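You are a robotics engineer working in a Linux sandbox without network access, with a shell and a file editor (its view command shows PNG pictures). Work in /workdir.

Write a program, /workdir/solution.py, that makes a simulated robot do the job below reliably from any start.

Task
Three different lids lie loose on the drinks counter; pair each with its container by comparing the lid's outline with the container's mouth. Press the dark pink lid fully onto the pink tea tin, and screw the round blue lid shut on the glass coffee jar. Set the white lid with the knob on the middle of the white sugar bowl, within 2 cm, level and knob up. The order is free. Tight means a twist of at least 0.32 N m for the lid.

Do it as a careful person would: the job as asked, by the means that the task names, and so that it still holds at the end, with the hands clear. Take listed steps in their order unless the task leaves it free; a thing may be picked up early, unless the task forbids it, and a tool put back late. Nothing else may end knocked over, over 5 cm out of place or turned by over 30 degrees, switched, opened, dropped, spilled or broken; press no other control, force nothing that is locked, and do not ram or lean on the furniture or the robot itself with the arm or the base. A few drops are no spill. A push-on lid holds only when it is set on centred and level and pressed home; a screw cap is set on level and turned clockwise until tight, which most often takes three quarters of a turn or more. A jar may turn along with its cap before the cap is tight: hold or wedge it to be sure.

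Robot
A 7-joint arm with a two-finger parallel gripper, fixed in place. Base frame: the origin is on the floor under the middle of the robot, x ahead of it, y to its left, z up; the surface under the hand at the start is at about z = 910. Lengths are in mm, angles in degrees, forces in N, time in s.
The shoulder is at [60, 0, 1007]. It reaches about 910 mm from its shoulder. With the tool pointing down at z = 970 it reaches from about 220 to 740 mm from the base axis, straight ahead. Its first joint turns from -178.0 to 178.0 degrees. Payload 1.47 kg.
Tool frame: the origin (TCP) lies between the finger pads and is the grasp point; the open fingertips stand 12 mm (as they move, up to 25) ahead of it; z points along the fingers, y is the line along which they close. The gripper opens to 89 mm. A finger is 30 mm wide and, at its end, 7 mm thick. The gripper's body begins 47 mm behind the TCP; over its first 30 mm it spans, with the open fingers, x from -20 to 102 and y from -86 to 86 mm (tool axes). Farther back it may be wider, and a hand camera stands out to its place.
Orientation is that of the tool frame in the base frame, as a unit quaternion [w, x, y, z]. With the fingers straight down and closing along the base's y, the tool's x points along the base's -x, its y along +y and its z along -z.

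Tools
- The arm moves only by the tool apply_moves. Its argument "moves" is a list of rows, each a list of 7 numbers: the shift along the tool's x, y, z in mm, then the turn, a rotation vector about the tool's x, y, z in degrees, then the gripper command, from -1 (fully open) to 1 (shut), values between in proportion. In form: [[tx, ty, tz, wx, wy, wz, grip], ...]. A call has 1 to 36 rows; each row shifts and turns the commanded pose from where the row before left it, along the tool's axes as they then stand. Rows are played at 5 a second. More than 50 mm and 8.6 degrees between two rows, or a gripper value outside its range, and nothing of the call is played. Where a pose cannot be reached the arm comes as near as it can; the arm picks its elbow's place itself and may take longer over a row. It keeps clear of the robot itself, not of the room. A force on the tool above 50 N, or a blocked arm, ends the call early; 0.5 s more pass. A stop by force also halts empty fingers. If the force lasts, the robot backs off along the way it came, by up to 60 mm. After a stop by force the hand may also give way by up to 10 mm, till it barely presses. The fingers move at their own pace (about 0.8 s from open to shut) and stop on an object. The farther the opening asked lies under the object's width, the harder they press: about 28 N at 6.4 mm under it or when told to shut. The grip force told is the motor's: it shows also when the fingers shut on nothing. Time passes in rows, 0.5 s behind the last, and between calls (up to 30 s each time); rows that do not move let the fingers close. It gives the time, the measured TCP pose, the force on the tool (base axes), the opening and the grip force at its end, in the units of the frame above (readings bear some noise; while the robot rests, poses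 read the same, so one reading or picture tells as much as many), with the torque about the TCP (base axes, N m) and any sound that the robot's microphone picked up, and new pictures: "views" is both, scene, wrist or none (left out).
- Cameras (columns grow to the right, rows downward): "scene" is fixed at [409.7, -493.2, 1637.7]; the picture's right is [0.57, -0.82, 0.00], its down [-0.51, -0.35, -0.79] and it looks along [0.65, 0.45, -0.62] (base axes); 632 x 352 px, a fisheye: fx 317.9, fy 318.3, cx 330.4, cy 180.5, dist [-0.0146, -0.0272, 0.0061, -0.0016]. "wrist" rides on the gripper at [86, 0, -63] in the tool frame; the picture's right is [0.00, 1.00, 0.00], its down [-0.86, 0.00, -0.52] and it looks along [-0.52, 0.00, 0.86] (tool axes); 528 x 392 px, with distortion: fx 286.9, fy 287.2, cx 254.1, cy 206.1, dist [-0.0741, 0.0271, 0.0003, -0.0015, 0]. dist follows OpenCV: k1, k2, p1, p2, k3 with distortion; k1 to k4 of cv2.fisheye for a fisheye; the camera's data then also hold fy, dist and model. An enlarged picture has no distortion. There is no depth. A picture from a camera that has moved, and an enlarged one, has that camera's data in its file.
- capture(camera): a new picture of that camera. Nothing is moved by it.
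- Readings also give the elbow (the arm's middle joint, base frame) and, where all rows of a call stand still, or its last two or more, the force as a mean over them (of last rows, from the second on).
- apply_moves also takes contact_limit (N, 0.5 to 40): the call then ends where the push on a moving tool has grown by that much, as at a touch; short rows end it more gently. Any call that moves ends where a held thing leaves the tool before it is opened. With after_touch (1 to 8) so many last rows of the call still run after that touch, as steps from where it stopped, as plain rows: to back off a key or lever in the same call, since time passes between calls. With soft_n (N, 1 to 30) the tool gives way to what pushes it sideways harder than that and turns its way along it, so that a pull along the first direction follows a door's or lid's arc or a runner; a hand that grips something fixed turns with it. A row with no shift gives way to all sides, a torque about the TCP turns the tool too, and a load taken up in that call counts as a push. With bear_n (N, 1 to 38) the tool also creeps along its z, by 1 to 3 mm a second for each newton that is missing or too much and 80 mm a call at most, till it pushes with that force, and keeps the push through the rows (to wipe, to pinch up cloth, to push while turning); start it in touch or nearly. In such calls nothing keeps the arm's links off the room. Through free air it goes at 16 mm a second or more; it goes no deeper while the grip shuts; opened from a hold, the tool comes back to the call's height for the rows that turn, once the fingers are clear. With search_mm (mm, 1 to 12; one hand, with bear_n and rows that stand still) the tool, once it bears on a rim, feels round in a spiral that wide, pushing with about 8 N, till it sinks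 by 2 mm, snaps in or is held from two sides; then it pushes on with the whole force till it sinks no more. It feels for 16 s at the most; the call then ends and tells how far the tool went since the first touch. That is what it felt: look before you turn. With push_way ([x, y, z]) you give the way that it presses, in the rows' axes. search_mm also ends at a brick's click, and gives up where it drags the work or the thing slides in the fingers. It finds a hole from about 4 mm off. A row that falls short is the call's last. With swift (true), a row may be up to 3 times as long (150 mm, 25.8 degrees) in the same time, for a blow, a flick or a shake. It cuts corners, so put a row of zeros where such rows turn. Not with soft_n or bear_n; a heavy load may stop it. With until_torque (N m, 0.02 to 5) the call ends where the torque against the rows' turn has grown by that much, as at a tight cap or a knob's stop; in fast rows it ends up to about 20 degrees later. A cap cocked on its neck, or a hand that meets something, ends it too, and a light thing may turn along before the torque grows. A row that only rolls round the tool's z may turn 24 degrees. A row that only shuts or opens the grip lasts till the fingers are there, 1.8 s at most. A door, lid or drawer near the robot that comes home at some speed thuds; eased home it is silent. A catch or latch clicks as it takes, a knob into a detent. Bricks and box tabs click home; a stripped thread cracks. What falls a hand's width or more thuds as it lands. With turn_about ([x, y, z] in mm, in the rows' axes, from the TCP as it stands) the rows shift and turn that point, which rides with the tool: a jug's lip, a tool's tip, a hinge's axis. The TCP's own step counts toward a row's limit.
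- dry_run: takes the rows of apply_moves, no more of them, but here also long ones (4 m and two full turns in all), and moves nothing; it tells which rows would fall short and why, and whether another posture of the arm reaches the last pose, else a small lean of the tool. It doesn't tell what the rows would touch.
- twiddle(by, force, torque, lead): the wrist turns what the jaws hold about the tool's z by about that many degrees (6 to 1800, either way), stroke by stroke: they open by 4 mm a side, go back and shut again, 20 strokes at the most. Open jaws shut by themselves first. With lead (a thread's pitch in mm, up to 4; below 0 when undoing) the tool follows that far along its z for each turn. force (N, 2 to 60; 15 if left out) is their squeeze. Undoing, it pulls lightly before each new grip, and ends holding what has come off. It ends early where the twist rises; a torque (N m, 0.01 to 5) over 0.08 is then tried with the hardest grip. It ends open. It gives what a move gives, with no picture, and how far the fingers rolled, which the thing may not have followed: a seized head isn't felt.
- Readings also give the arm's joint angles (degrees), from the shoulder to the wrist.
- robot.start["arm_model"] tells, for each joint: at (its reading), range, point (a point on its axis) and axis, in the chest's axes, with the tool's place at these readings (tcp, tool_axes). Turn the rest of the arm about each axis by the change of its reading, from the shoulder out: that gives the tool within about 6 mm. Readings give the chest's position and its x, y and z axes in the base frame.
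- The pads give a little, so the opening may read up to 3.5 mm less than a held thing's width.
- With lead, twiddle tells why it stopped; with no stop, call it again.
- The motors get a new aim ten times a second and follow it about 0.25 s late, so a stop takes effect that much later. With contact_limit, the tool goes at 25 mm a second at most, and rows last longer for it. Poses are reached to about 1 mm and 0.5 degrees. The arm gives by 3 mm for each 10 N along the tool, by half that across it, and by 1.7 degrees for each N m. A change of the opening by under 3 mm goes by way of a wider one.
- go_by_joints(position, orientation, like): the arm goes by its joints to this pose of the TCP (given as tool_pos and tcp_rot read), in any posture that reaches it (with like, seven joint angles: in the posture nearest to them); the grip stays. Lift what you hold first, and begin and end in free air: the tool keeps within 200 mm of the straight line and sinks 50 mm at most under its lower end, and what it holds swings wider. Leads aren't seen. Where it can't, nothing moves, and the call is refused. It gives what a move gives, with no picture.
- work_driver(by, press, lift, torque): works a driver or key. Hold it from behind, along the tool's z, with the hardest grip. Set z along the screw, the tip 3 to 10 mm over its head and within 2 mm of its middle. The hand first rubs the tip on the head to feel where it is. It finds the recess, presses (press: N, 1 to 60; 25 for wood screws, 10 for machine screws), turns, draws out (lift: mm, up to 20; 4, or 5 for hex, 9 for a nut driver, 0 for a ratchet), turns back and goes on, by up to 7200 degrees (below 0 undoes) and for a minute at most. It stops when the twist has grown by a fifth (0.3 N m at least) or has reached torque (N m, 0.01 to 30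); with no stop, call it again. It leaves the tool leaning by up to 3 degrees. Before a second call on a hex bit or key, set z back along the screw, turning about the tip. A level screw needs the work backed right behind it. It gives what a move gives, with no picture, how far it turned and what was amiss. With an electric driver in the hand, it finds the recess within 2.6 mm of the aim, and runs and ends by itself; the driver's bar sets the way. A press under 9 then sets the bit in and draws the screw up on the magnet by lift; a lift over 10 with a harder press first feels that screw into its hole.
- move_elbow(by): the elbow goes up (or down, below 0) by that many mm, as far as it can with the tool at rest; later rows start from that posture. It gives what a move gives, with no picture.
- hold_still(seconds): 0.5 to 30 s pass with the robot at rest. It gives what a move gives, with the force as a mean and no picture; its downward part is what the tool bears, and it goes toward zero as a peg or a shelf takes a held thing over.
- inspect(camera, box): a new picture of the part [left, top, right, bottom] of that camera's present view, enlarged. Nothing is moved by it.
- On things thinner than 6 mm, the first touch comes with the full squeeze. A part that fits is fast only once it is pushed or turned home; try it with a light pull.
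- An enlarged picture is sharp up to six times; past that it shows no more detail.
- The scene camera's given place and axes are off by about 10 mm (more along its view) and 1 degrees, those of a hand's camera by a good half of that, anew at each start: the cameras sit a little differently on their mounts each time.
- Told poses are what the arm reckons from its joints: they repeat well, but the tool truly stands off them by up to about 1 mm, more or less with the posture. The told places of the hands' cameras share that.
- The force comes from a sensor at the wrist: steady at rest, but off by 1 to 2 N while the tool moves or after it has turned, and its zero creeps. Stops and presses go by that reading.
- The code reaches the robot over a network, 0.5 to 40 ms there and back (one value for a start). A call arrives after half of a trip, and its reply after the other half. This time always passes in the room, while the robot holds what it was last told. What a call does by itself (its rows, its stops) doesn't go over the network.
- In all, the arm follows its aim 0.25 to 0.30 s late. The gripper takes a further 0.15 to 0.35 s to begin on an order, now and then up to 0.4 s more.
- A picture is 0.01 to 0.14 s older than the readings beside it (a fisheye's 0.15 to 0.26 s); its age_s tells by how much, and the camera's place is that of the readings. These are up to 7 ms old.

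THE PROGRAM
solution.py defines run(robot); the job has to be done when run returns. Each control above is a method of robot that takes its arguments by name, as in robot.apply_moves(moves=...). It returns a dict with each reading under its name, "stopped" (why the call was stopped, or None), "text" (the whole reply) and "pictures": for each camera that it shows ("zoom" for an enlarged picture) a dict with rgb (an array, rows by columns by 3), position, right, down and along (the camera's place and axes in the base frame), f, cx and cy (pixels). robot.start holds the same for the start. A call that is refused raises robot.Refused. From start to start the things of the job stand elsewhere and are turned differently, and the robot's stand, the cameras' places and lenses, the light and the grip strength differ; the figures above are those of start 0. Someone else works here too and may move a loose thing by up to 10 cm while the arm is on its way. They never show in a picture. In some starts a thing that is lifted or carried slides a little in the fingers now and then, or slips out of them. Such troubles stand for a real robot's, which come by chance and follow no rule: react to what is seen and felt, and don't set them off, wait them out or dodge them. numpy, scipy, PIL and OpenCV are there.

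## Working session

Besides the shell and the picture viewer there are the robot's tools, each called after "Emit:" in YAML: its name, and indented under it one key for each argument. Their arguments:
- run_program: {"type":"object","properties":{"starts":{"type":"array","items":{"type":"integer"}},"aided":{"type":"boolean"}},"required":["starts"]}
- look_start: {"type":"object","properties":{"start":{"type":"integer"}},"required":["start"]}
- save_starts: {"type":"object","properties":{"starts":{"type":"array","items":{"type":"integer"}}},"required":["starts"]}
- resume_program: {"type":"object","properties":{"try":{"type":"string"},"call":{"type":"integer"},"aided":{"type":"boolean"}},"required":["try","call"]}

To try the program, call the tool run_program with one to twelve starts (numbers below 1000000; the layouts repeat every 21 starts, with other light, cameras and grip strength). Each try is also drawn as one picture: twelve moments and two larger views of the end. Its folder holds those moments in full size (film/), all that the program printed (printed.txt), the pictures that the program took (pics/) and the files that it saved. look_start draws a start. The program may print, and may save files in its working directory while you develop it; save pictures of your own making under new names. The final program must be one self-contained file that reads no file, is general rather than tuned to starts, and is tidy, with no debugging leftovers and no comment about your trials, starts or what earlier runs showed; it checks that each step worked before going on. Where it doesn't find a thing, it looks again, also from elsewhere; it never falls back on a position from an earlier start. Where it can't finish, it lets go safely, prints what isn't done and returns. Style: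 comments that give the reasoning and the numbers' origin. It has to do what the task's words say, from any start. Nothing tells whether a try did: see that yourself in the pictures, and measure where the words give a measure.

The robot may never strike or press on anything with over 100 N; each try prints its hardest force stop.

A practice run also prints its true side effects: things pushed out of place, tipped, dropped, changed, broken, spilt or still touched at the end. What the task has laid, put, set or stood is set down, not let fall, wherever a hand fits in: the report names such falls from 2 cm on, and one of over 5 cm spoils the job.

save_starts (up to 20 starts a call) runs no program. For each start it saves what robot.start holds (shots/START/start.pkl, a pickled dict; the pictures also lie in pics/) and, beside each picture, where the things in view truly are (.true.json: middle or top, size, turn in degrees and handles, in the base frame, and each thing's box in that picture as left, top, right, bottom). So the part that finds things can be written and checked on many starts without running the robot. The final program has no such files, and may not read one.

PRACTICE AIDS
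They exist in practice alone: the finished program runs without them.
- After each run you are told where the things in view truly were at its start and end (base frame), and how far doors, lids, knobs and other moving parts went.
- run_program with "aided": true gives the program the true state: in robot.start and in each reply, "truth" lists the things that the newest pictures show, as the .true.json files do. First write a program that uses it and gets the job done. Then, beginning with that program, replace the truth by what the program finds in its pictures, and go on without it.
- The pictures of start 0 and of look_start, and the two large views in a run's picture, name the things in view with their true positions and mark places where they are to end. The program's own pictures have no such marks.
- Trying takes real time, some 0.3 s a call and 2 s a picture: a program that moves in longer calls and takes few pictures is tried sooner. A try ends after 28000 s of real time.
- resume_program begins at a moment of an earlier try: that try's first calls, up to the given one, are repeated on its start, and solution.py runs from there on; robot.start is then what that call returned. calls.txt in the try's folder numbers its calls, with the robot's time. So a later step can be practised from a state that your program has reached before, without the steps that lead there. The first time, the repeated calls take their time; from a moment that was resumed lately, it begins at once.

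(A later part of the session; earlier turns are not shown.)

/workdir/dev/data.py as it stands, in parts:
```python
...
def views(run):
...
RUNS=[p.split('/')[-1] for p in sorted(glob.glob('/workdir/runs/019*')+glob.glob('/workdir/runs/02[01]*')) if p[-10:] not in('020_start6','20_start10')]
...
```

```bash
cd /workdir && cat src/c_space.py src/d_truth.py
```

```text
# ---------------------------------------------------------------------------------------------- free space

CELL = 5.0                                         # the map's grid, over all that the arm can reach
MAP_X, MAP_Y = np.meshgrid(np.arange(-900, 1101, CELL), np.arange(-1050, 1051, CELL))
MAP = np.dstack([MAP_X, MAP_Y])
# The wall cabinets hang 520 mm above the counter (triangulated with the wrist camera). They begin 280 mm
# behind its edge, so within 400 mm of the shoulder there is no ceiling.
CEILING, OPEN_SKY = COUNTER + 520.0, 400.0
UPRIGHT_REACH = 590.0                              # how far out the upright tool still gets above the jar


def cells(xy):
    """Row and column in the map."""
    index = np.rint((np.asarray(xy)[..., :2] - MAP[0, 0]) / CELL).astype(int)
    return np.clip(index[..., 1], 0, MAP.shape[0] - 1), np.clip(index[..., 0], 0, MAP.shape[1] - 1)


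def distance_to(mask):
    return np.minimum(cv2.distanceTransform((~mask).astype(np.uint8), cv2.DIST_L2, 5), 1000) * CELL


def footprint(thing, margin=0.0):
    offset = MAP - thing.xy
    inside = np.linalg.norm(offset, axis=-1) <= outer_radius(thing) + margin
    if thing.square:
        for angle in (thing.yaw, thing.yaw + 90):
            inside &= np.abs(offset @ unit(angle)) <= thing.width / 2 + margin
    return inside


def outer_radius(thing):
    """The rounded corners of the square things lie 0.64 widths from their middle."""
    return thing.width * (0.64 if thing.square else 0.5)


def hand_balls(opening):
    """Balls (x, y, z, radius in the tool frame) that fill the hand as its description gives it."""
    half, tip = opening / 2, tip_length(opening)
    balls = [(x, s * (half + 4), z, 5) for x, s, z in product((-10, 0, 10), (-1, 1), (tip - 5, tip - 17, tip - 29))]
    balls += [(x, s * (half + 14), tip - 46, 12) for x, s in product((-6, 6), (-1, 1))]       # finger joints
    balls += [(0, s * y, -64, 20) for s, y in product((-1, 1), (12, 36, half + 22))]          # knuckles and palm
    balls += [(x, y, z, 16) for (x, z), y in product(((80, -63), (95, -80)), (-10, 10))]      # camera
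    balls += [(55, 0, -100, 20)]                                                              # its bracket
    balls += [(0, 0, z, 42) for z in np.linspace(-110, -WRIST_ALONG - 6, 5)]                  # body and wrist
    return np.array(balls, float)


class Space:
    """Clearances to a height map, for the hand with a given opening and, perhaps, a lid in it."""

    def __init__(self, heights, opening=OPEN, lid=None):
        self.levels = np.arange(10.0, 301.0, 10.0)
        self.gaps = np.array([distance_to(heights > level - 8) for level in self.levels])
        self.levels[-1] = CEILING - COUNTER                # what is higher than any loose thing is the wall
        self.balls = hand_balls(opening)
        self.lid = lid

    def clearance(self, poses):
        """The least gap between the arm and anything over these poses; negative if one is out of reach."""
        balls = []
        for pose in poses:
            if not in_reach(pose):
                return -100.0
            wrist, elbow = wrist_and_elbow(pose)
            balls.append(np.column_stack([pose[:3] + self.balls[:, :3] @ tool_axes(pose).T, self.balls[:, 3]]))
            balls.append(np.column_stack([np.linspace(wrist, elbow, 7), np.linspace(48, 66, 7)]))
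            if self.lid:
                drop = 22 + self.lid.height - self.lid.grip_depth
                balls.append([[*(pose[:2] + (outer_radius(self.lid) - 5) * unit(a)), pose[2] - drop, 5]
                              for a in range(0, 360, 30)])
        balls = np.vstack(balls)
        row, column = cells(balls)
        over = np.maximum(balls[:, 2] - COUNTER - self.levels[:, None], 0)
        gap = np.hypot(self.gaps[:, row, column], over).min(axis=0)
        roof = np.hypot(np.maximum(CEILING - balls[:, 2], 0), np.maximum(OPEN_SKY - radius(balls), 0))
        return float((np.minimum(gap, roof) - balls[:, 3]).min())

    def along(self, path):
        return self.clearance([path[0]] + [p for a, b in zip(path, path[1:]) for p in between(a, b, 15.0, 8.0)])

    def route(self, start, goal):
        """A clear way between two poses: straight, else over the top, else drawn in toward the shoulder."""
        wanted = min(30.0, self.clearance([start]) - 3, self.clearance([goal]) - 3)
        ways = [[start, goal]]
        for inward, height in product((1000, 500, 420, 340), (0, 130, 170, 205, 250)):
            a, b = start.copy(), goal.copy()
            a[2] = max(a[2], COUNTER + height, min(goal[2], COUNTER + 205))
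            b[2] = max(b[2], COUNTER + height, min(start[2], COUNTER + 205))
            drawn = [shifted(p, np.append(unit(bearing(p)) * min(inward - radius(p), 0), 0)) for p in (a, b)]
            ways.append([start, a, *drawn, b, goal])
        gaps = []
        for way in ways:
            gaps.append(self.along(way))
            if gaps[-1] >= max(wanted, 5.0):
                break
        if max(gaps) < min(wanted, 5.0):
            raise Setback("there is no clear way for the hand")
        way = ways[int(np.argmax(gaps))]
        return [b for a, b in zip(way, way[1:]) if not np.allclose(a, b)] or [goal]


class Lanes:
    """Shortest ways over the bare counter for a container carried just above it."""

    def __init__(self, thing, bare):
        self.gap = distance_to(~(bare | footprint(thing, 14))) - outer_radius(thing)
        # A container that starts hemmed in may leave through cells as tight as its own.
        passable = self.gap >= min(8.0, self.gap[cells(thing.xy)] - 2)
        toll = 1 + (np.maximum(35 - self.gap, 0) / 12) ** 2         # prefer the middle of a gap
        index = np.arange(passable.size).reshape(passable.shape)
        sources, targets, costs = [], [], []
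        for step in ((0, 1), (1, 0), (1, 1), (1, -1), (1, 2), (2, 1), (1, -2), (2, -1)):
            both = passable & np.roll(passable, step, (0, 1))
            sources.append(index[both])
            targets.append(np.roll(index, step, (0, 1))[both])
            costs.append(toll[both] * CELL * np.hypot(*step))
        graph = sparse.csr_matrix((np.concatenate(costs), (np.concatenate(sources), np.concatenate(targets))),
                                  shape=(index.size, index.size))
        cost, self.before = dijkstra(graph, directed=False, indices=index[cells(thing.xy)], return_predecessors=True)
        self.cost, self.index, self.start = cost.reshape(index.shape), index, thing.xy

    def to(self, xy):
        """The way's points, as shifts from where the container stands."""
        node, way = self.index[cells(xy)], []
        while node >= 0:
            way.append(MAP.reshape(-1, 2)[node])
            node = self.before[node]
        return [np.append(p - self.start, 0.0) for p in way[3:-2:3][::-1] + [xy]]


import pickle
LAY=pickle.load(open('/workdir/dev/layouts.pkl','rb'))
class Scene:
    def __init__(s,arm):
        s.arm=arm
        s.bowl=Thing('sugar bowl',65,89,0,0); s.tin=Thing('tea tin',113,74,73,34,True); s.jar=Thing('coffee jar',163,80,60.5,27)
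        s.white_lid=Thing('sugar bowl lid',36,78,18,13); s.pink_lid=Thing('pink',18,82,81.5,15,True); s.blue_lid=Thing('blue',26,66,65,22)
        s.lids={s.bowl:s.white_lid,s.tin:s.pink_lid,s.jar:s.blue_lid}; s.things=[*s.lids,*s.lids.values()]
    def setup(s,l):
        n={135:45,45:-45,0:-90}[int((l.get('blue') or l['pink'])['yaw'])]; N,Tv=unit(n),unit(n+90)
        c=np.array(l['blue']['centre'][:2]) if 'blue' in l else np.array(l['pink']['centre'][:2])-40*N+140*Tv
        sc=np.array(l['kitchen scale']['centre'][:2]) if 'kitchen scale' in l else 470*N+(c@Tv-320)*Tv
        u,v=(MAP-c)@N,(MAP-c)@Tv; H=np.zeros(u.shape)
        H[np.hypot(u-60,v-320)<43]=110; H[np.hypot(u-329,v-204)<62]=210; H[np.hypot(u-300,v-125)<30]=190
        H[np.hypot(u-410,v-354)<55]=270; H[np.hypot(u-240,v-364)<55]=35
        u,v=(MAP-sc)@N,(MAP-sc)@Tv; H[(abs(u)<110)&(abs(v)<85)]=20; H[u>438]=600
        s.H=H; s.counter=(u>-170)&(u<438)&(v>-200)&(v<760)&(H==0)
    def survey(s,travel):
        a=s.arm; tr=a.robot.truth
        P=lambda b,r,z,l,h=0:np.array([*(SHOULDER[:2]+r*unit(b)),z,b+h,l])
        def arc(b): a.move(*[P(x,330,1330,50) for x in np.linspace(a.pose[3],b,1+int(abs(b-a.pose[3])/6+1))[1:]])
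        def snap(t): a.robot.capture(camera='wrist'); a.robot.tag(t)
        b0=bearing(a.pose)
        if s.bowl.xy is None:
            k=min(LAY,key=lambda k:sum(np.linalg.norm(np.subtract(LAY[k][n]['centre'],t['centre'])) for n,t in tr.items() if n in LAY[k]))
            s.setup(LAY[k]); l=LAY[k]
            n={135:45,45:-45,0:-90}[int((l.get('blue') or l['pink'])['yaw'])]
            bs=[b0+20*i for i in range(-9,10) if -45<b0+20*i-n<62]
            if abs(bs[-1]-b0)<abs(bs[0]-b0): bs=bs[::-1]
            a.move(np.array([*a.pose[:3],b0,0])); a.raise_elbow()
            a.move(P(b0,330,1330,50))
            for b in bs: arc(b); snap('survey')
            for t in s.things: s.read(t)
            s.mid=m=np.mean([bearing(t.xy) for t in s.things]); arc(m)
            a.move(P(m,380,1150,0))
            for h in (0,60,120,-60,-120): a.move(P(m,380,1150,0,h)); snap('roll')
            a.move(P(m,380,1150,0))
        else:
            travel(P(s.mid,380,1150,0)); a.move(P(s.mid,330,1330,50))
            for b in (-20,20,0): arc(s.mid+b); snap('resurvey')
            a.move(P(s.mid,380,1150,0))
        for t in s.things: s.read(t)
    def read(s,t):
        k=s.arm.robot.truth[t.name]; t.xy=np.array(k['centre'][:2]); t.yaw=k['yaw']; t.foot=max(k['centre'][2]-910-t.height/2,0)
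    def refine(s,t):
        s.arm.robot.capture(camera='wrist'); s.arm.robot.tag('refine '+t.name); s.read(t)
    def in_hand(s,lid,view,pose):
        s.arm.robot.tag('held '+lid.name)
        k=s.arm.robot.truth[lid.name]; top=s.arm.axes.T@(k['centre']+UP*lid.height/2-s.arm.position); print('in hand',lid.name,top.round(1),k['tilt']); return top,0
    def heights(s,*without):
        H=s.H.copy()
        for t in s.things:
            if t not in without and t.xy is not None: H=np.maximum(H,footprint(t)*(t.top-COUNTER))
        return H
    def bare(s,*without): return s.counter&(s.heights(*without)==0)
```

```bash
cd /workdir && cat src/d1_view.py; cat src/z_dev.py; cat dev/data.py dev/cal.py dev/show.py
```

```text
# ---------------------------------------------------------------------------------------------- pictures

def ramp(value, none, full):
    """A soft threshold: 0 at `none`, 1 at `full`."""
    return np.clip((value - none) / (full - none), 0, 1).astype(np.float32)


def blur(image, sigma):
    return cv2.GaussianBlur(np.asarray(image, np.float32), (0, 0), sigma)


def sample(image, pixels):
    """An image's values at a table of pixels; 0 outside it."""
    return cv2.remap(image, pixels.astype(np.float32), None, cv2.INTER_LINEAR)


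def plane(xy, height=0.0):
    return np.concatenate([xy, np.full((*np.shape(xy)[:-1], 1), COUNTER + height)], axis=-1)


class View:
    """An undistorted wrist picture, with colours told relative to the counter's wood.

    Log ratios against the wood cancel exposure and colour cast. The three channels of `colour` are
    brightness, warmth (red over blue) and magenta (red and blue over green).
    """

    def __init__(self, picture, arm, mount):
        self.focal, self.middle = np.array([picture["f"], picture["fy"]]), np.array([picture["cx"], picture["cy"]])
        lens = np.array([[self.focal[0], 0, self.middle[0]], [0, self.focal[1], self.middle[1]], [0, 0, 1]])
        rgb = cv2.undistort(np.asarray(picture["rgb"], np.float32), lens, np.asarray(picture["dist"], float))
        red, green, blue = np.moveaxis(np.log(blur(rgb, 0.7) + 8), 2, 0)      # the 8 keeps dark grain quiet
        self.colour = np.dstack([(red + green + blue) / 3, red - blue, (red + blue) / 2 - green])
        brown = (np.abs(self.colour[..., 1] - 0.5) < 0.3) & (np.abs(self.colour[..., 2]) < 0.12)
        self.wood_share = brown.mean()
        self.colour -= np.median(self.colour[brown], axis=0) if self.wood_share > 0.03 else np.float32([4.5, 0.4, 0])
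        self.told = np.array(picture["position"]), np.column_stack([picture[k] for k in ("right", "down", "along")])
        self.tool = arm.position, arm.axes, arm.reading["opening"]
        self.set_mount(mount)

    def camera(self, mount):
        """The camera's place and axes, corrected by a shift and a turn of its mount."""
        position, axes = self.told
        return position + axes @ mount[:3], axes @ Rotation.from_rotvec(mount[3:], degrees=True).as_matrix()

    def set_mount(self, mount):
        self.position, self.axes = self.camera(mount)
        # Mask the fingers, and a border that the undistortion smears.
        (origin, axes), half = self.tips(), self.tool[2] / 2
        self.seen = np.zeros(self.colour.shape[:2], np.float32)
        self.seen[3:-3, 3:-3] = 1
        for side in (-1, 1):
            for (front, inner, outer), (back, inner_back, outer_back) in FINGER:
                corners = [(x, side * (half + y), z) for x in (-17, 17)
                           for y, z in ((inner, front), (outer, front), (inner_back, back), (outer_back, back))]
                self.fill(self.seen, origin + corners @ axes.T, 0)

    def tips(self):
        """The tool's frame, moved forward to the fingertips."""
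        origin, axes, opening = self.tool
        return origin + tip_length(opening) * axes[:, 2], axes

    def project(self, points):
        local = (points - self.position) @ self.axes
        return local[..., :2] / np.maximum(local[..., 2:], 5.0) * self.focal + self.middle

    def fill(self, image, points, value):
        """Paints the outline that a convex body with these corners has in the picture."""
        cv2.fillConvexPoly(image, cv2.convexHull(np.rint(self.project(points)).astype(np.int32)), value)

    def meet(self, pixels, mount, origin=UP * COUNTER, frame=np.eye(3)):
        """Where the pixels' rays meet the xy plane of a frame, in that frame."""
        position, axes = self.camera(mount)
        rays = np.column_stack([(pixels - self.middle) / self.focal, np.ones(len(pixels))]) @ axes.T @ frame
        start = (position - origin) @ frame
        return start[:2] - rays[:, :2] * start[2] / rays[:, 2:]

    def looks(self, name):
        """How much each pixel looks like one of the colours that matter, from 0 to 1."""
        light, warm, magenta = np.moveaxis(self.colour, 2, 0)
        return {"wood": lambda: ramp(warm, -0.28, -0.16) * ramp(np.abs(magenta), 0.16, 0.08) * ramp(light, -0.7, -0.5),
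                }[name]()


FINGER = [((2, -1, 10), (-38, -1, 19)), ((-30, 4, 22), (-75, 0, 45))]


def steepest(profiles):
    """Where each row of a table peaks, to a fraction of a column, and how high."""
    rows, peak = np.arange(len(profiles)), profiles[:, 1:-1].argmax(axis=1) + 1
    before, top, after = (profiles[rows, peak + k] for k in (-1, 0, 1))
    return peak + np.clip((after - before) / (2 * (2 * top - before - after) + 1e-9), -1, 1), top


def fingertip_corners(views):
    """The pixels of the open fingertips' inner front corners, from a mean in which the background blurs away."""
    view, light = views[0], blur(np.mean([np.exp(view.colour[..., 0]) for view in views], axis=0), 0.7)
    origin, axes = view.tips()
    steps, corners = np.arange(-5, 5.1, 0.2), []
    for side in (-1, 1):
        corner = np.array([15, side * view.tool[2] / 2, 0])
        shift = np.zeros(3)
        for outward, along in (([1, 0, 0], [0, side * 5, 0]), ([0, -side, 0], [-20, 0, 0])):
            points = corner + np.linspace(0.4, 1, 6)[:, None, None] * along + steps[:, None] * outward
            profile = sample(light, view.project(origin + points @ axes.T)).mean(axis=0)
            shift += np.multiply(outward, steps[0] + 0.2 * steepest(np.gradient(profile)[None])[0])
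        corners.append(view.project(origin + axes @ (corner + shift)))
    return np.array(corners)


def calibrate(views, mount):
    """The mount's error that makes the wood's grain coincide when all views are laid onto the counter."""
    middle = np.mean([view.position[:2] for view in views], axis=0)
    grid = np.dstack(np.meshgrid(*[np.arange(-420, 420, 1.2)] * 2)) + middle
    for levels, trust in ((3, 0), (1, 200)):
        maps, pairs = [], []
        for view in views:
            pixels = view.project(plane(grid))
            wood = cv2.erode(np.uint8(sample(blur(view.looks("wood"), 2) * view.seen, pixels) > 0.7), np.ones((9, 9)))
            light = sample(view.colour[..., 0], pixels)
            grain = (blur(light, 1) - blur(light * wood, 12) / (blur(wood, 12) + 1e-6)) * wood
            maps.append((np.uint8(np.clip(128 + 700 * grain, 0, 255)), cv2.erode(wood, np.ones((35, 35)))))
        for i, j in combinations(range(len(views)), 2):
            (first, first_wood), (second, second_wood) = maps[i], maps[j]
            here = cv2.goodFeaturesToTrack(first, 40, 0.05, 22, mask=first_wood & second_wood, blockSize=21)
            if here is None:
                continue
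            there = cv2.calcOpticalFlowPyrLK(first, second, here, None, winSize=(35, 35), maxLevel=levels)[0]
            alike = [cv2.matchTemplate(cv2.getRectSubPix(first, (35, 35), tuple(p.tolist())),
                                       cv2.getRectSubPix(second, (35, 35), tuple(q.tolist())),
                                       cv2.TM_CCOEFF_NORMED)[0, 0] > 0.6 for p, q in zip(here[:, 0], there[:, 0])]
            pairs.append([(views[k], views[k].project(plane(grid[0, 0] + 1.2 * spots[alike, 0])))
                          for k, spots in ((i, here), (j, there))])

        corners = fingertip_corners(views)
        due = [[15, side * views[0].tool[2] / 2] for side in (-1, 1)]

        def misfit(guess):
            gaps = [a.meet(in_a, guess) - b.meet(in_b, guess) for (a, in_a), (b, in_b) in pairs]
            gaps += [views[0].meet(corners, guess, *views[0].tips()) - due] * trust
            return np.concatenate([*map(np.ravel, gaps), guess / [20, 20, 20, 2, 2, 2]])

        for tolerance in (4.0, 0.6):
            mount = optimize.least_squares(misfit, mount, loss="cauchy", f_scale=tolerance).x
        for view in views:
            view.set_mount(mount)
    gaps = np.abs(misfit(mount))
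    return mount, len(gaps) // 2, np.median(gaps)




# ---- development wrapper: records every call
import pickle as _pickle, time as _time, traceback as _tb
class _Rec:
    def __init__(s,r):
        s._r=r; s.start=r.start; s.Refused=r.Refused; s.log=[]; s.truth={}; s._note('start',{},r.start)
    def _note(s,name,kw,o):
        for t in o.get('truth') or []:
            n=t['name']
            if n=='lid': n='blue' if t['size'][0]<70 else 'pink'
            s.truth[n]=t
        d=dict(o)
        if d.get('pictures'): d['pictures']={k:{**p,'rgb':cv2.imencode('.png',p['rgb'])[1]} for k,p in d['pictures'].items() if k!='scene'}
        s.log.append({'call':name,'kw':kw,'reply':d,'tags':[],'truth':dict(s.truth),'stack':[f.name for f in _tb.extract_stack()[-8:-2]]}); return o
    def tag(s,t): s.log[-1]['tags'].append(t)
    def __getattr__(s,name):
        f=getattr(s._r,name)
        return lambda **kw: s._note(name,kw,f(**kw))
_run=run
def run(robot):
    r=_Rec(robot)
    try: _run(r)
    except Exception: print(_tb.format_exc()[-900:]); r.hold_still(seconds=2); r.capture(camera='wrist')
    finally: _pickle.dump(r.log,open('log.pkl','wb')); print('cpu',round(_time.process_time())); print('\n'*1800)
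import pickle,glob,cv2,numpy as np
def views(run):
    L=pickle.load(open(f'/workdir/runs/{run}/log.pkl','rb')); out=[]; last=None
    for i,e in enumerate(L):
        r=e['reply']
        if 'tool_pos' in r: last=r
        p=(r.get('pictures') or {}).get('wrist')
        if p:
            p=dict(p); p['rgb']=cv2.imdecode(p['rgb'],1)
            out.append(dict(i=i,pic=p,tags=e['tags'] or ['start' if i==0 else ''],truth=e['truth'],reading=last,stack=e['stack']))
    return out
RUNS=[p.split('/')[-1] for p in sorted(glob.glob('/workdir/runs/019*')+glob.glob('/workdir/runs/02[01]*')) if p[-10:] not in('020_start6','20_start10')]
import types,os
def load(*parts):
    m=types.ModuleType('sol'); import sys; sys.modules['sol']=m
    src=''.join(open(f'/workdir/src/{p}.py').read() for p in ('a_head','b_arm','c_space')+parts)
    open('/workdir/dev/_sol.py','w').write(src)
    exec(compile(src,'/workdir/dev/_sol.py','exec'),m.__dict__); return m
def mk(S,v,mount):
    r=v['reading']; a=types.SimpleNamespace(position=np.array(r['tool_pos']),axes=S.Rotation.from_quat(np.roll(r['tcp_rot'],-1)).as_matrix(),reading=r)
    w=S.View(v['pic'],a,mount); p=v['pic']
    w.bgr=cv2.undistort(p['rgb'],np.array([[p['f'],0,p['cx']],[0,p['fy'],p['cy']],[0,0,1]]),p['dist'])[...,::-1].copy()
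    return w
np.set_printoptions(suppress=True,precision=2,linewidth=200)
from data import *; import time
S=load('d1_view'); M={}
for r in RUNS:
    V=views(r); o=r[4:]
    for sel in (('survey','roll'),):
        W=[mk(S,v,np.zeros(6)) for v in V if v['tags'][0] in sel]
        t=time.time(); m,n,g=S.calibrate(W,np.zeros(6))
        if r not in M: M[r]=m; o+=f' {m} n{n} {g:.2f} {time.time()-t:.0f}s'
        else: o+=f' |{m-M[r]} n{n} {g:.2f}'
    print(o)
pickle.dump(M,open('mounts.pkl','wb'))
import pickle,sys,numpy as np
L=pickle.load(open(f'/workdir/runs/{sys.argv[1]}/log.pkl','rb'))
a,b=int(sys.argv[2]),int(sys.argv[3]); names=sys.argv[4:]
for i,e in list(enumerate(L))[a:b]:
    r=e['reply']; kw={k:v for k,v in e['kw'].items() if k!='moves'}
    o=f"{i} {'/'.join(e['stack'][-3:])} {len(e['kw'].get('moves',[])) or e['call']} {kw or ''}"
    if 'tool_pos' in r: o+=f" t{r['time']} {r['tool_pos']} F{r['wrist_force']} T{r['ft_torque']} o{r['opening']} g{r['grip_force']} {r.get('heard','')} {(r['stopped'] or '').split(';')[0]}"
    for n in names:
        t=e['truth'].get(n)
        if t: o+=f" | {t['centre']} y{t['yaw']} t{t['tilt']}"
    print(o.replace(', ',',').replace('.0,',',').replace('.0]',']'))
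```

```bash
cd /workdir && cat src/e_job.py
```

```text
# ---------------------------------------------------------------------------------------------- the job

HOVER = 55.0                       # from this far back along the tool, a thing shows whole between the fingers
SKIM = 12.0                        # containers are carried this far above the counter, so they cannot fall


def grasp_pose(thing, heading, lean):
    """The pose at which the fingers' lowest corner is grip_depth below the thing's top."""
    tilt = np.radians(lean)
    tip = tip_length(thing.grip_width)
    z = thing.top - thing.grip_depth + tip * np.cos(tilt) + 15 * np.sin(tilt)     # a finger is 30 mm wide
    # The pads' last 20 mm straddle the thing's axis.
    return np.array([*(thing.xy - unit(heading) * max(tip - 14, 0) * np.sin(tilt)), z, heading, lean])


def backed(pose, by=HOVER):
    return shifted(pose, -by * tool_axes(pose)[:, 2])


def headings(thing, xy=None):
    """The headings that suit a thing's shape and keep the last joint well inside its range."""
    toward = bearing(thing.xy if xy is None else xy)
    turns = wrap(thing.yaw - toward + 90 * np.arange(4)) if thing.square else np.arange(-150, 151, 15)
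    return [toward + turn for turn in sorted(turns, key=abs) if abs(turn) <= 160]


def merit(gap, pose):
    """Ranks poses: clearance counts up to 35 mm, then an unturned and upright hand."""
    return min(gap, 35.0) - 0.08 * abs(pose[3] - bearing(pose)) - 0.15 * pose[4] if gap > 4 else -np.inf


class Job:
    def __init__(self, robot):
        self.arm = Arm(robot)
        self.scene = Scene(self.arm)
        self.held = None               # the thing in the fingers
        self.taken_at = None           # the pose at which it was taken
        self.homes = {}                # where containers stood before they were brought nearer
        self.closed = set()            # containers whose lids have been checked

    # ---- moving and grasping

    def space(self, *without):
        lid = self.held if self.held in self.scene.lids.values() else None
        return Space(self.scene.heights(self.held, *without), self.held.grip_width if self.held else OPEN, lid)

    def travel(self, goal):
        self.arm.move(*self.space().route(self.arm.pose, goal), step=30.0 if self.held else 45.0)
        self.arm.raise_elbow()

    def choose_grasp(self, thing, leans, way=(), beneath=None):
        """The best grasp from which the hand also stays clear along a way, with its merit."""
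        space = self.space(thing, beneath)
        options = []
        for heading, lean in product(headings(thing), leans):
            pose = grasp_pose(thing, heading, lean)
            poses = [pose, backed(pose, HOVER / 2), backed(pose)] + [shifted(pose, s + UP * SKIM) for s in way]
            options.append((merit(space.clearance(poses), pose), pose))
        return max(options, key=lambda option: option[0])

    def hover(self, thing, pose):
        """Goes to a pose over a thing and follows it until two looks agree. Returns the pose then."""
        self.travel(pose)
        planned = thing.xy
        for _ in range(4):
            before = thing.xy
            self.scene.refine(thing)
            if np.linalg.norm(thing.xy - planned) > 20:
                raise Setback(f"the {thing.name} has moved")
            pose = shifted(pose, np.append(thing.xy - before, 0.0))
            pose[3] += wrap(thing.yaw - pose[3], 90) if thing.square else 0
            if np.linalg.norm(thing.xy - before) < 2:
                return pose
            self.arm.move(pose)
        raise Setback(f"the {thing.name} does not stand still")

    def take(self, thing, leans, way=(), beneath=None):
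        arm = self.arm
        value, pose = self.choose_grasp(thing, leans, way, beneath)
        if value == -np.inf:
            raise Setback(f"there is no room to take the {thing.name}")
        pose = backed(self.hover(thing, backed(pose)), -HOVER)
        arm.settle(backed(pose, 35))
        if arm.move(pose, step=5.0, touch=5.0):
            raise Setback(f"the hand touched something on its way to the {thing.name}")
        width = arm.grip(0.0)
        if not -4 < width - thing.grip_width < 4:          # the pads give by up to 3.5 mm
            raise Setback(f"the fingers shut to {width:.0f} mm on the {thing.name}")
        self.held, self.taken_at = thing, pose

    def release(self):
        """Opens the fingers and draws them straight back."""
        self.arm.ease()
        self.arm.grip(OPEN)
        self.held = None
        self.arm.move(backed(self.arm.pose, 32), step=12.0)
        self.arm.sync()

    def lower(self, depth, force=3.0):
        """Goes down until it touches; returns the TCP's height there."""
        if not self.arm.move(shifted(self.arm.pose, -UP * depth), step=2.0, touch=force):
            raise Setback("nothing was felt where a touch was due")
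        return self.arm.position[2]

    def let_go(self):
        """After a setback: puts what is held back on the counter, and gets the hand clear."""
        arm = self.arm
        arm.ease()
        if self.held and arm.reading["opening"] > 8:
            if self.held in self.scene.lids.values():
                arm.move(shifted(arm.pose, UP * 25))
                self.travel(shifted(self.taken_at, UP * 20))
            arm.move(shifted(arm.pose, -UP * 40), step=3.0, touch=3.0)
        self.release()

    # ---- bringing containers within reach of the upright tool

    def work_merit(self, space, container, xy):
        """How well a container could be closed at a place, and with which heading."""
        options = []
        for heading in headings(container, xy):
            over = np.array([*xy, container.top + 35, heading, 0.0])
            poses = [shifted(over, UP * 15), over]
            # A cap is turned in strokes to both sides of the heading.
            for turn in (0,) if container.square else range(-STROKE // 2, STROKE // 2 + 1, 15):
                poses.append(over + [0, 0, -35, turn, 0])
            if container.square or abs(heading - bearing(xy)) <= 75:
                options.append((merit(space.clearance(poses), over), heading))
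        return max(options)

    def carry(self, container, way):
        """Moves a container along a way just above the counter: by its rim, or by its lid once that is fast."""
        arm, lid = self.arm, self.scene.lids[container]
        handle = lid if lid.foot > container.height / 2 else container
        goal = container.xy + way[-1][:2]
        self.take(handle, CARRY_LEANS, way, container)
        self.held, start = container, handle.xy
        lifted = shifted(arm.pose, UP * SKIM)
        arm.move(lifted, step=4.0)
        way = way[:-1] + [np.append(goal - start, 0.0)]
        if arm.move(*[shifted(lifted, shift) for shift in way], step=10.0, touch=4.0):
            raise Setback(f"the {container.name} touched something on its way")
        self.lower(SKIM + 8)
        container.xy = handle.xy = start + arm.position[:2] - lifted[:2]
        self.release()
        arm.move(backed(arm.pose, HOVER - 32))
        self.scene.refine(handle)
        container.xy, container.yaw = handle.xy, handle.yaw

    def bring_near(self, container):
        """Makes sure that the upright tool can work on a container, moving it as little as it may."""
        scene, space = self.scene, self.space(container)
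        if self.work_merit(space, container, container.xy)[0] > 5 and radius(container.xy) < UPRIGHT_REACH + 8:
            return
        lanes = Lanes(container, scene.bare(container))
        # Keep room round the container, and leave room for the hand that is to take its lid.
        from_lid = np.linalg.norm(MAP - scene.lids[container].xy, axis=-1)
        cost = lanes.cost + 4 * np.maximum(35 - lanes.gap, 0) + np.maximum(150 - from_lid, 0)
        cost[(radius(MAP) > UPRIGHT_REACH - 15) | (radius(MAP) < 380)] = np.inf
        while np.isfinite(cost.min()):
            spot = MAP.reshape(-1, 2)[cost.argmin()]
            way = lanes.to(spot)
            if min(self.work_merit(space, container, spot)[0], self.choose_grasp(container, CARRY_LEANS, way)[0] + 10) > 8:
                self.homes.setdefault(container, container.xy)
                return self.carry(container, way)
            cost[np.linalg.norm(MAP - spot, axis=-1) < 25] = np.inf
        raise Setback(f"there is no way to bring the {container.name} within reach")

    def put_back(self, container):
        """Returns a closed container to where it stood, or as near to that as there is room."""
        home = self.homes[container]
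        lanes = Lanes(container, self.scene.bare(container, self.scene.lids[container]))
        cost = np.linalg.norm(MAP - home, axis=-1) + 1.5 * np.maximum(20 - lanes.gap, 0)
        cost[~np.isfinite(lanes.cost)] = np.inf
        self.carry(container, lanes.to(MAP.reshape(-1, 2)[cost.argmin()]))
        del self.homes[container]

    # ---- the three lids

    def offer(self, container, heading, lean=0):
        """Fetches a container's lid and holds it level and centred just above the mouth.

        Returns how far the lid's top then is above the TCP.
        """
        arm, scene, lid = self.arm, self.scene, self.scene.lids[container]
        heading = self.hover(container, backed(np.array([*container.xy, container.top, heading, lean]), 45))[3]
        self.take(lid, [lean])
        arm.move(shifted(arm.pose, UP * 25), step=13.0, rest=0)
        drop = self.taken_at[2] - (lid.top - lid.height)
        self.travel(np.array([*container.xy, container.top + drop + 22, heading, lean]))
        if arm.reading["opening"] < 8:
            raise Setback(f"the {lid.name} has slipped out")
        before = container.xy
        view = scene.refine(container)
        if np.linalg.norm(container.xy - before) > 3:
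            raise Setback(f"the {container.name} has moved")
        top, pitch = scene.in_hand(lid, view, self.taken_at)
        pose = np.array([*container.xy, container.top + lid.height + 5, heading, lean - pitch])
        offset = tool_axes(pose) @ top
        arm.settle(shifted(pose, -offset))
        arm.tare()
        return offset[2]

    def cover_bowl(self):
        arm, scene = self.arm, self.scene
        bowl, lid = scene.bowl, scene.white_lid
        # The lid needs no push, so a far bowl is reached by leaning the hand, from the grasp on.
        space, options = Space(scene.heights(lid, bowl), OPEN), []
        for lean in (0, 10, 20, 30, 40):
            value, grasp = self.choose_grasp(lid, [lean])
            for heading in headings(bowl):
                over = np.array([*bowl.xy, grasp[2] - lid.foot + bowl.height + 22, heading, lean])
                gap = space.clearance([over, shifted(over, -UP * 32), backed(over, 30)])
                options.append((value + merit(gap, over), lean, heading))
        value, lean, heading = max(options)
        if value == -np.inf:
            raise Setback("there is no room to set the white lid on the bowl")
        above = self.offer(bowl, heading, lean)
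        top = self.lower(25) + above
        arm.heard = ""
        arm.nudge(-UP * 10)
        print("white top", round(top, 1), (arm.position[2] + above).round(1), arm.load()[2].round(), arm.heard)
        lid.xy, lid.foot = bowl.xy, top - COUNTER - lid.height
        self.release()
        arm.move(backed(arm.pose, HOVER - 32))
        scene.refine(lid)

    def close_tin(self):
        arm, scene = self.arm, self.scene
        tin, lid = scene.tin, scene.pink_lid
        self.bring_near(tin)
        heading = self.work_merit(self.space(tin, lid), tin, tin.xy)[1]
        above = self.offer(tin, heading)
        top = self.lower(26) + above
        arm.heard = ""
        arm.bear(10.0)
        print("pink top", round(top, 1), round(arm.position[2] + above, 1), arm.heard)
        if arm.position[2] + above > 1033:
            arm.note(arm.robot.apply_moves(moves=[arm.row()] * 8, bear_n=10.0, search_mm=4.0)); arm.sync()
            print("searched", arm.position[2] + above, arm.reading["stopped"])
        lid.xy, lid.yaw, lid.foot = tin.xy, tin.yaw, 98.0
        self.release()
        scene.refine(lid)
        touch = self.fingertips_on(lid, 50.0, arm.pose[3])
        arm.bear(30.0)
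        print("pink pressed", round(touch, 1), round(arm.position[2] - tip_length(arm.reading["opening"]), 1), arm.heard)
        self.release()
        scene.refine(lid)

    def fingertips_on(self, lid, opening, heading):
        """Sets both fingertips on a lid's top; returns the height at which they touch."""
        arm = self.arm
        pose = np.array([*lid.xy, lid.top + tip_length(opening) + 7, heading, 0.0])
        arm.settle(pose)
        arm.grip(opening)
        arm.tare()
        return self.lower(14) - tip_length(opening)

    def close_jar(self):
        arm, scene = self.arm, self.scene
        jar, lid = scene.jar, scene.blue_lid
        self.bring_near(jar)
        heading = self.work_merit(self.space(jar, lid), jar, jar.xy)[1] + STROKE / 2
        above = self.offer(jar, heading)
        top = self.lower(32) + above
        lid.xy, lid.foot = jar.xy, 142.0
        arm.bear(14.0, rows=4)
        snug = arm.bear(14.0, STROKE, rows=20, until_torque=0.16)
        print("blue top", round(top, 1), bool(snug))
        self.release()
        for _ in range(5):
            scene.refine(lid)
            jar.xy = lid.xy
            touch = self.fingertips_on(lid, 42.0, heading)
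            arm.bear(28.0)
            twists, turned, log = [0.0, 0.0], 0, []
            while turned < STROKE and sum(t > 0.15 for t in twists) < 9 and np.mean(twists[-2:]) < 0.39:
                push, turn = (44.0, 3) if max(twists[-2:]) > 0.15 else (28.0, 12)
                load = arm.load()
                arm.nudge(np.append(0.4 * load[:2], GIVE * (load[2] - push)), turn)
                twists.append(arm.load()[5])
                turned += turn
                log.append(arm.load())
            print("blue touch", round(touch, 1), " ".join(f"{100 * t:.0f}" for t in twists[2:]), np.abs(log).max(0)[:3].round())
            self.release()
            if np.mean(twists[-2:]) >= 0.39:
                break
        scene.refine(lid)
        jar.xy = lid.xy


STROKE = 120
CARRY_LEANS = (15, 25, 35, 45, 55)


def run(robot):
    job = Job(robot)
    scene = job.scene
    steps = {scene.bowl: job.cover_bowl, scene.tin: job.close_tin, scene.jar: job.close_jar}
    setbacks = dict.fromkeys(steps, 0)
    while True:
        scene.survey(job.travel)
        left = [c for c in steps if (c not in job.closed or c in job.homes) and setbacks[c] < 3]
        if not left:
            break
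        container = min(left, key=setbacks.get)
        try:
            if robot.truth[scene.lids[container].name]["tilt"] > 10:
                setbacks[container] = 3
                raise Setback("lid tilted " + str(robot.truth[scene.lids[container].name]["tilt"]))
            if container not in job.closed:
                steps[container]()
                job.closed.add(container)
            if container in job.homes:
                job.put_back(container)
        except (Setback, robot.Refused) as why:
            print(f"SETBACK {len(robot.log)} {container.name}: {str(why)[:70]}")
            setbacks[container] += 1
            job.let_go()
```

```bash
cd /workdir/dev && cat > m1.py <<'E'
from data import *; import sys
r=sys.argv[1]; V=views(r)
print(RUNS)
print([(v['i'],v['tags']) for v in V])
ims=[]
for v in V[int(sys.argv[2]):int(sys.argv[3])]:
    im=v['pic']['rgb'][...,::-1].copy(); cv2.putText(im,f"{v['i']} {v['tags']}",(5,20),0,0.6,(0,0,255),2); ims.append(cv2.resize(im,None,fx=.75,fy=.75,interpolation=cv2.INTER_AREA))
while len(ims)%5: ims.append(ims[0]*0)
cv2.imwrite('m.png',np.vstack([np.hstack(ims[i:i+5]) for i in range(0,len(ims),5)]))
print(V[3]['truth'])
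E
python3 m1.py $(basename $(ls -d ../runs/019* | head -1)) 0 25
```

```text
['019_start0', '019_start1', '019_start3', '020_start11', '020_start2', '020_start4', '020_start5', '020_start7', '020_start8', '020_start9', '021_start12', '021_start13', '021_start14', '021_start15', '021_start16', '021_start17', '021_start19', '021_start20', '021_start39']
[(0, ['start']), (4, ['survey']), (6, ['survey']), (8, ['survey']), (10, ['survey']), (12, ['survey']), (16, ['roll']), (18, ['roll']), (20, ['roll']), (22, ['roll']), (24, ['roll']), (27, ['refine sugar bowl']), (29, ['refine sugar bowl lid']), (36, ['refine sugar bowl', 'held sugar bowl lid']), (46, ['refine sugar bowl lid']), (50, ['resurvey']), (52, ['resurvey']), (54, ['resurvey']), (57, ['refine tea tin']), (59, ['refine pink']), (66, ['refine tea tin', 'held pink']), (76, ['refine pink']), (86, ['refine pink']), (90, ['resurvey']), (92, ['resurvey']), (94, ['resurvey']), (97, ['refine coffee jar']), (108, ['refine coffee jar']), (110, ['refine coffee jar']), (113, ['refine blue']), (119, ['refine coffee jar', 'held blue']), (129, ['refine blue']), (148, ['refine blue']), (167, ['refine blue']), (169, ['refine blue']), (180, ['refine blue']), (184, ['resurvey']), (186, ['resurvey']), (188, ['resurvey'])]
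{'tea tin': {'name': 'tea tin', 'centre': [422.0, 469.0, 966.0], 'size': [74.0, 74.0, 113.0], 'yaw': 110.0, 'tilt': 0, 'foot_top_z': [910.0, 1023.0]}, 'sugar bowl lid': {'name': 'sugar bowl lid', 'centre': [124.0, 409.0, 928.0], 'size': [78.0, 78.0, 36.0], 'yaw': 164.0, 'tilt': 0, 'foot_top_z': [910.0, 946.0], 'handles': [[124.0, 409.0, 942.0]]}, 'sugar bowl': {'name': 'sugar bowl', 'centre': [344.0, 320.0, 942.0], 'size': [89.0, 89.0, 65.0], 'yaw': -46.0, 'tilt': 0, 'foot_top_z': [910.0, 975.0]}, 'coffee jar': {'name': 'coffee jar', 'centre': [568.0, 521.0, 991.0], 'size': [80.0, 80.0, 163.0], 'yaw': 40.0, 'tilt': 0, 'foot_top_z': [910.0, 1073.0]}, 'blue': {'name': 'lid', 'centre': [178.0, 263.0, 923.0], 'size': [66.0, 65.0, 26.0], 'yaw': 135.0, 'tilt': 0, 'foot_top_z': [910.0, 936.0]}, 'pink': {'name': 'lid', 'centre': [305.0, 192.0, 919.0], 'size': [82.0, 82.0, 18.0], 'yaw': 135.0, 'tilt': 0, 'foot_top_z': [910.0, 928.0]}, 'kitchen scale tare button': {'name': 'kitchen scale tare button', 'centre': [523.0, 21.0, 929.0], 'handles': [[523.0, 21.0, 931.0]], 'moves': 'slides', 'axis': [0.0, 0.0, -1.0], 'now': -0.0, 'shut_open': [0.0, 2.0]}, 'kitchen scale': {'name': 'kitchen scale', 'centre': [544.0, 120.0, 919.0], 'size': [170.0, 220.0, 18.0], 'yaw': -45.0, 'tilt': 0, 'foot_top_z': [910.0, 928.0]}}
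```

View /workdir/dev/m.png

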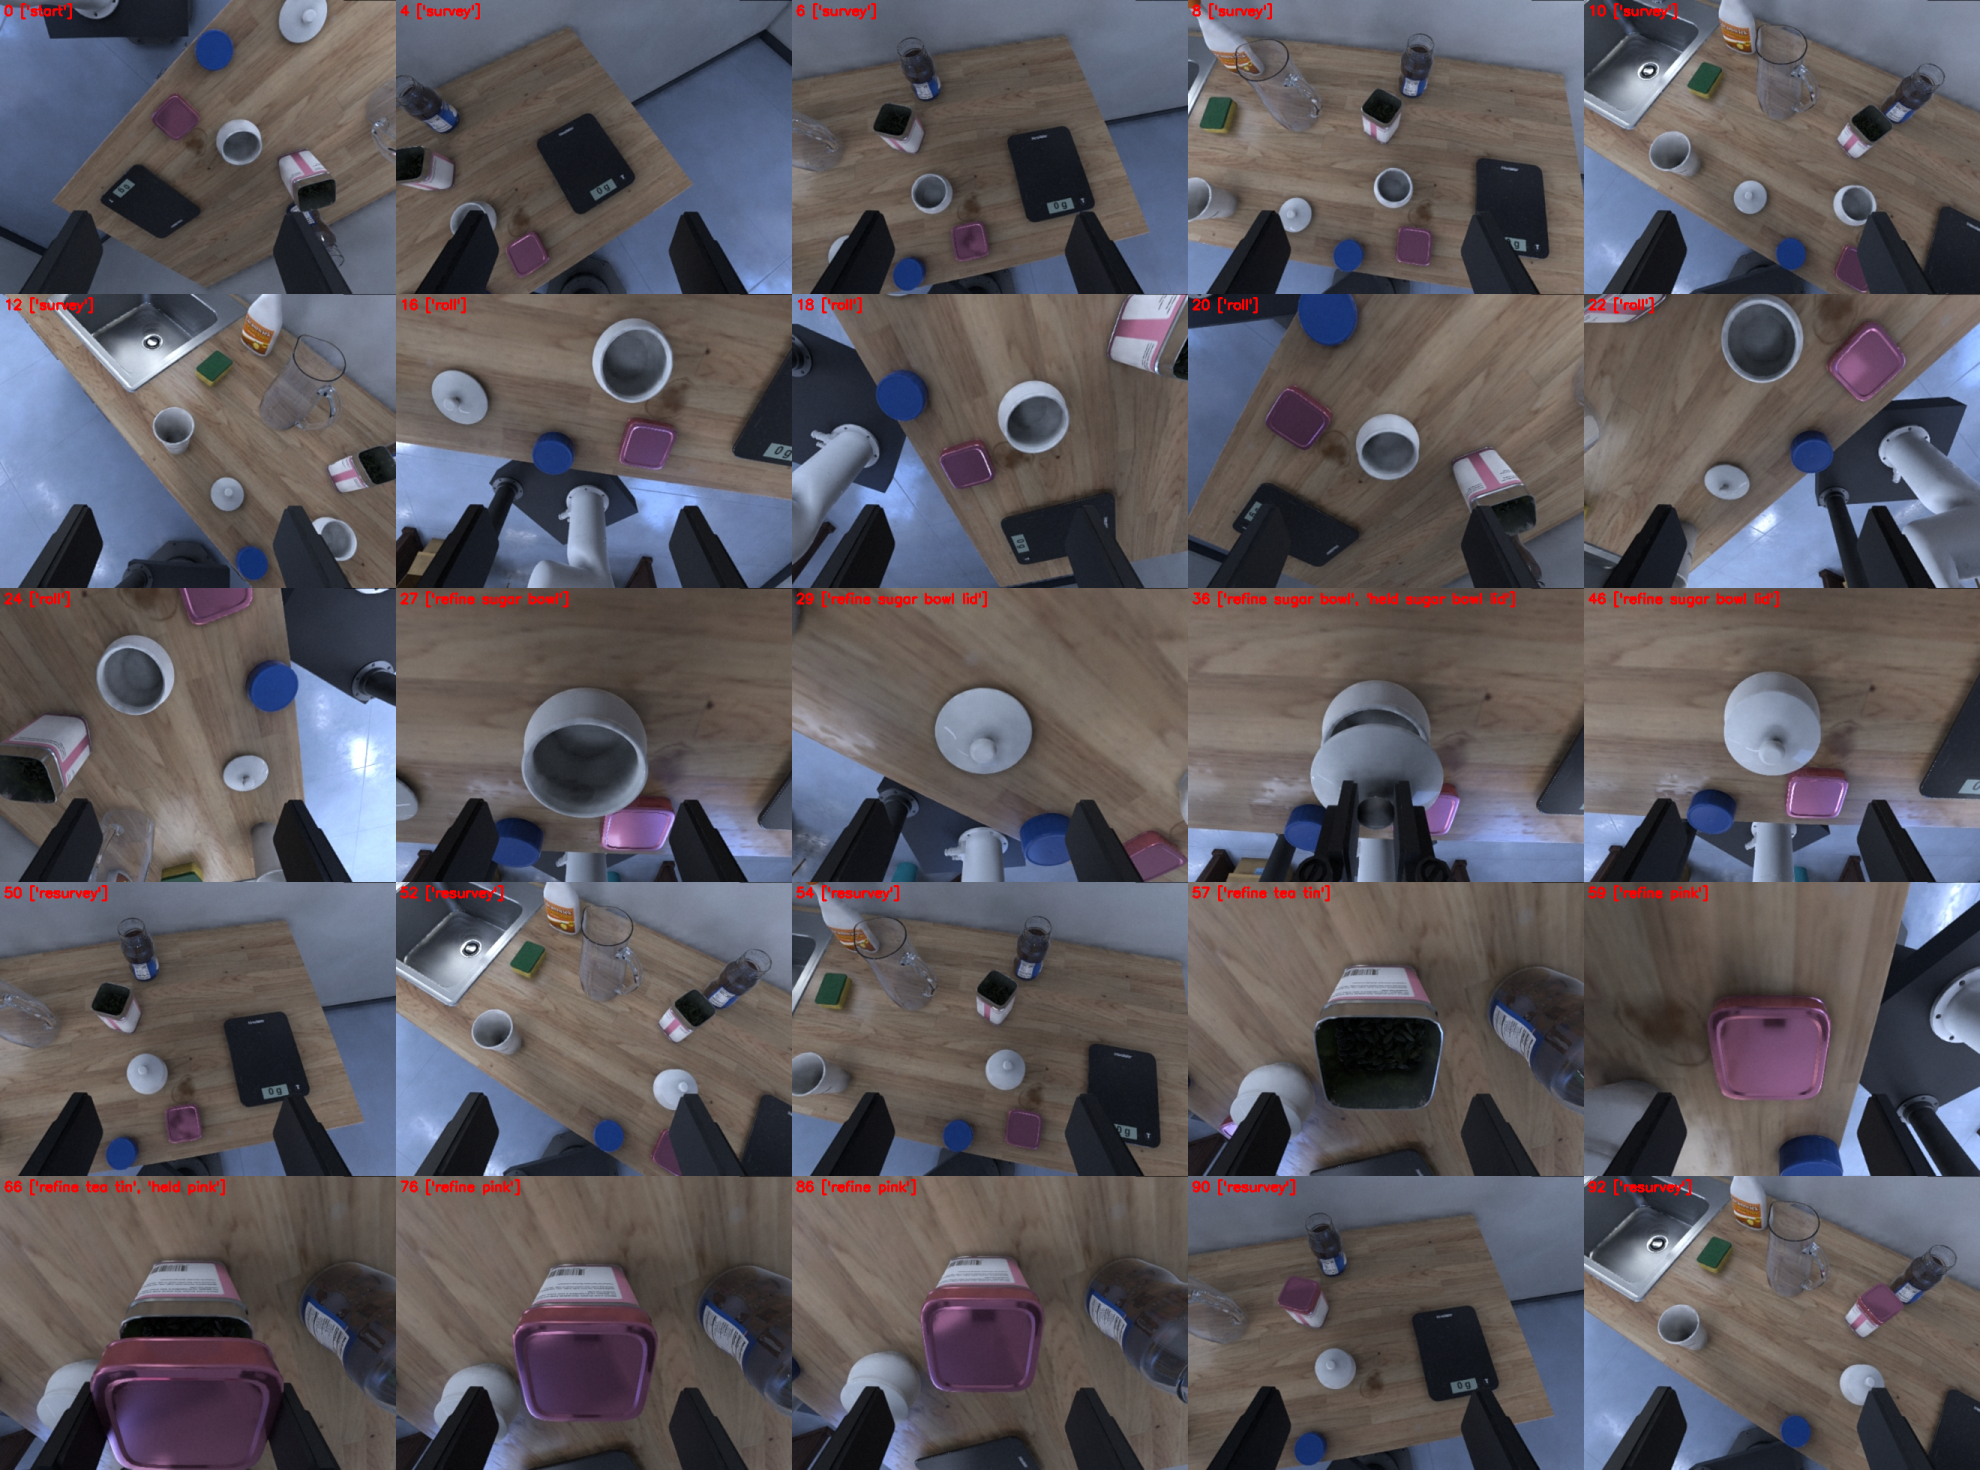

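```bash
cd /workdir/dev && cat > m2.py <<'E'
from data import *; import sys
tag=sys.argv[1]; ims=[]; mx=int(sys.argv[2]) if len(sys.argv)>2 else 2
for r in RUNS:
    V=[v for v in views(r) if v['tags'][-1]==tag]
    for v in ([V[0],V[-1]] if len(V)>1 and mx>1 else V[:1]):
        im=v['pic']['rgb'][...,::-1][60:340,114:394].copy(); cv2.putText(im,f"{r[4:]} {v['i']}",(5,20),0,0.5,(0,0,255),1); ims.append(im)
ims=ims[:28]
while len(ims)%7: ims.append(ims[0]*0)
cv2.imwrite('m.png',np.vstack([np.hstack(ims[i:i+7]) for i in range(0,len(ims),7)]))
E
python3 m2.py 'refine coffee jar'
```

```text
(no output)
```

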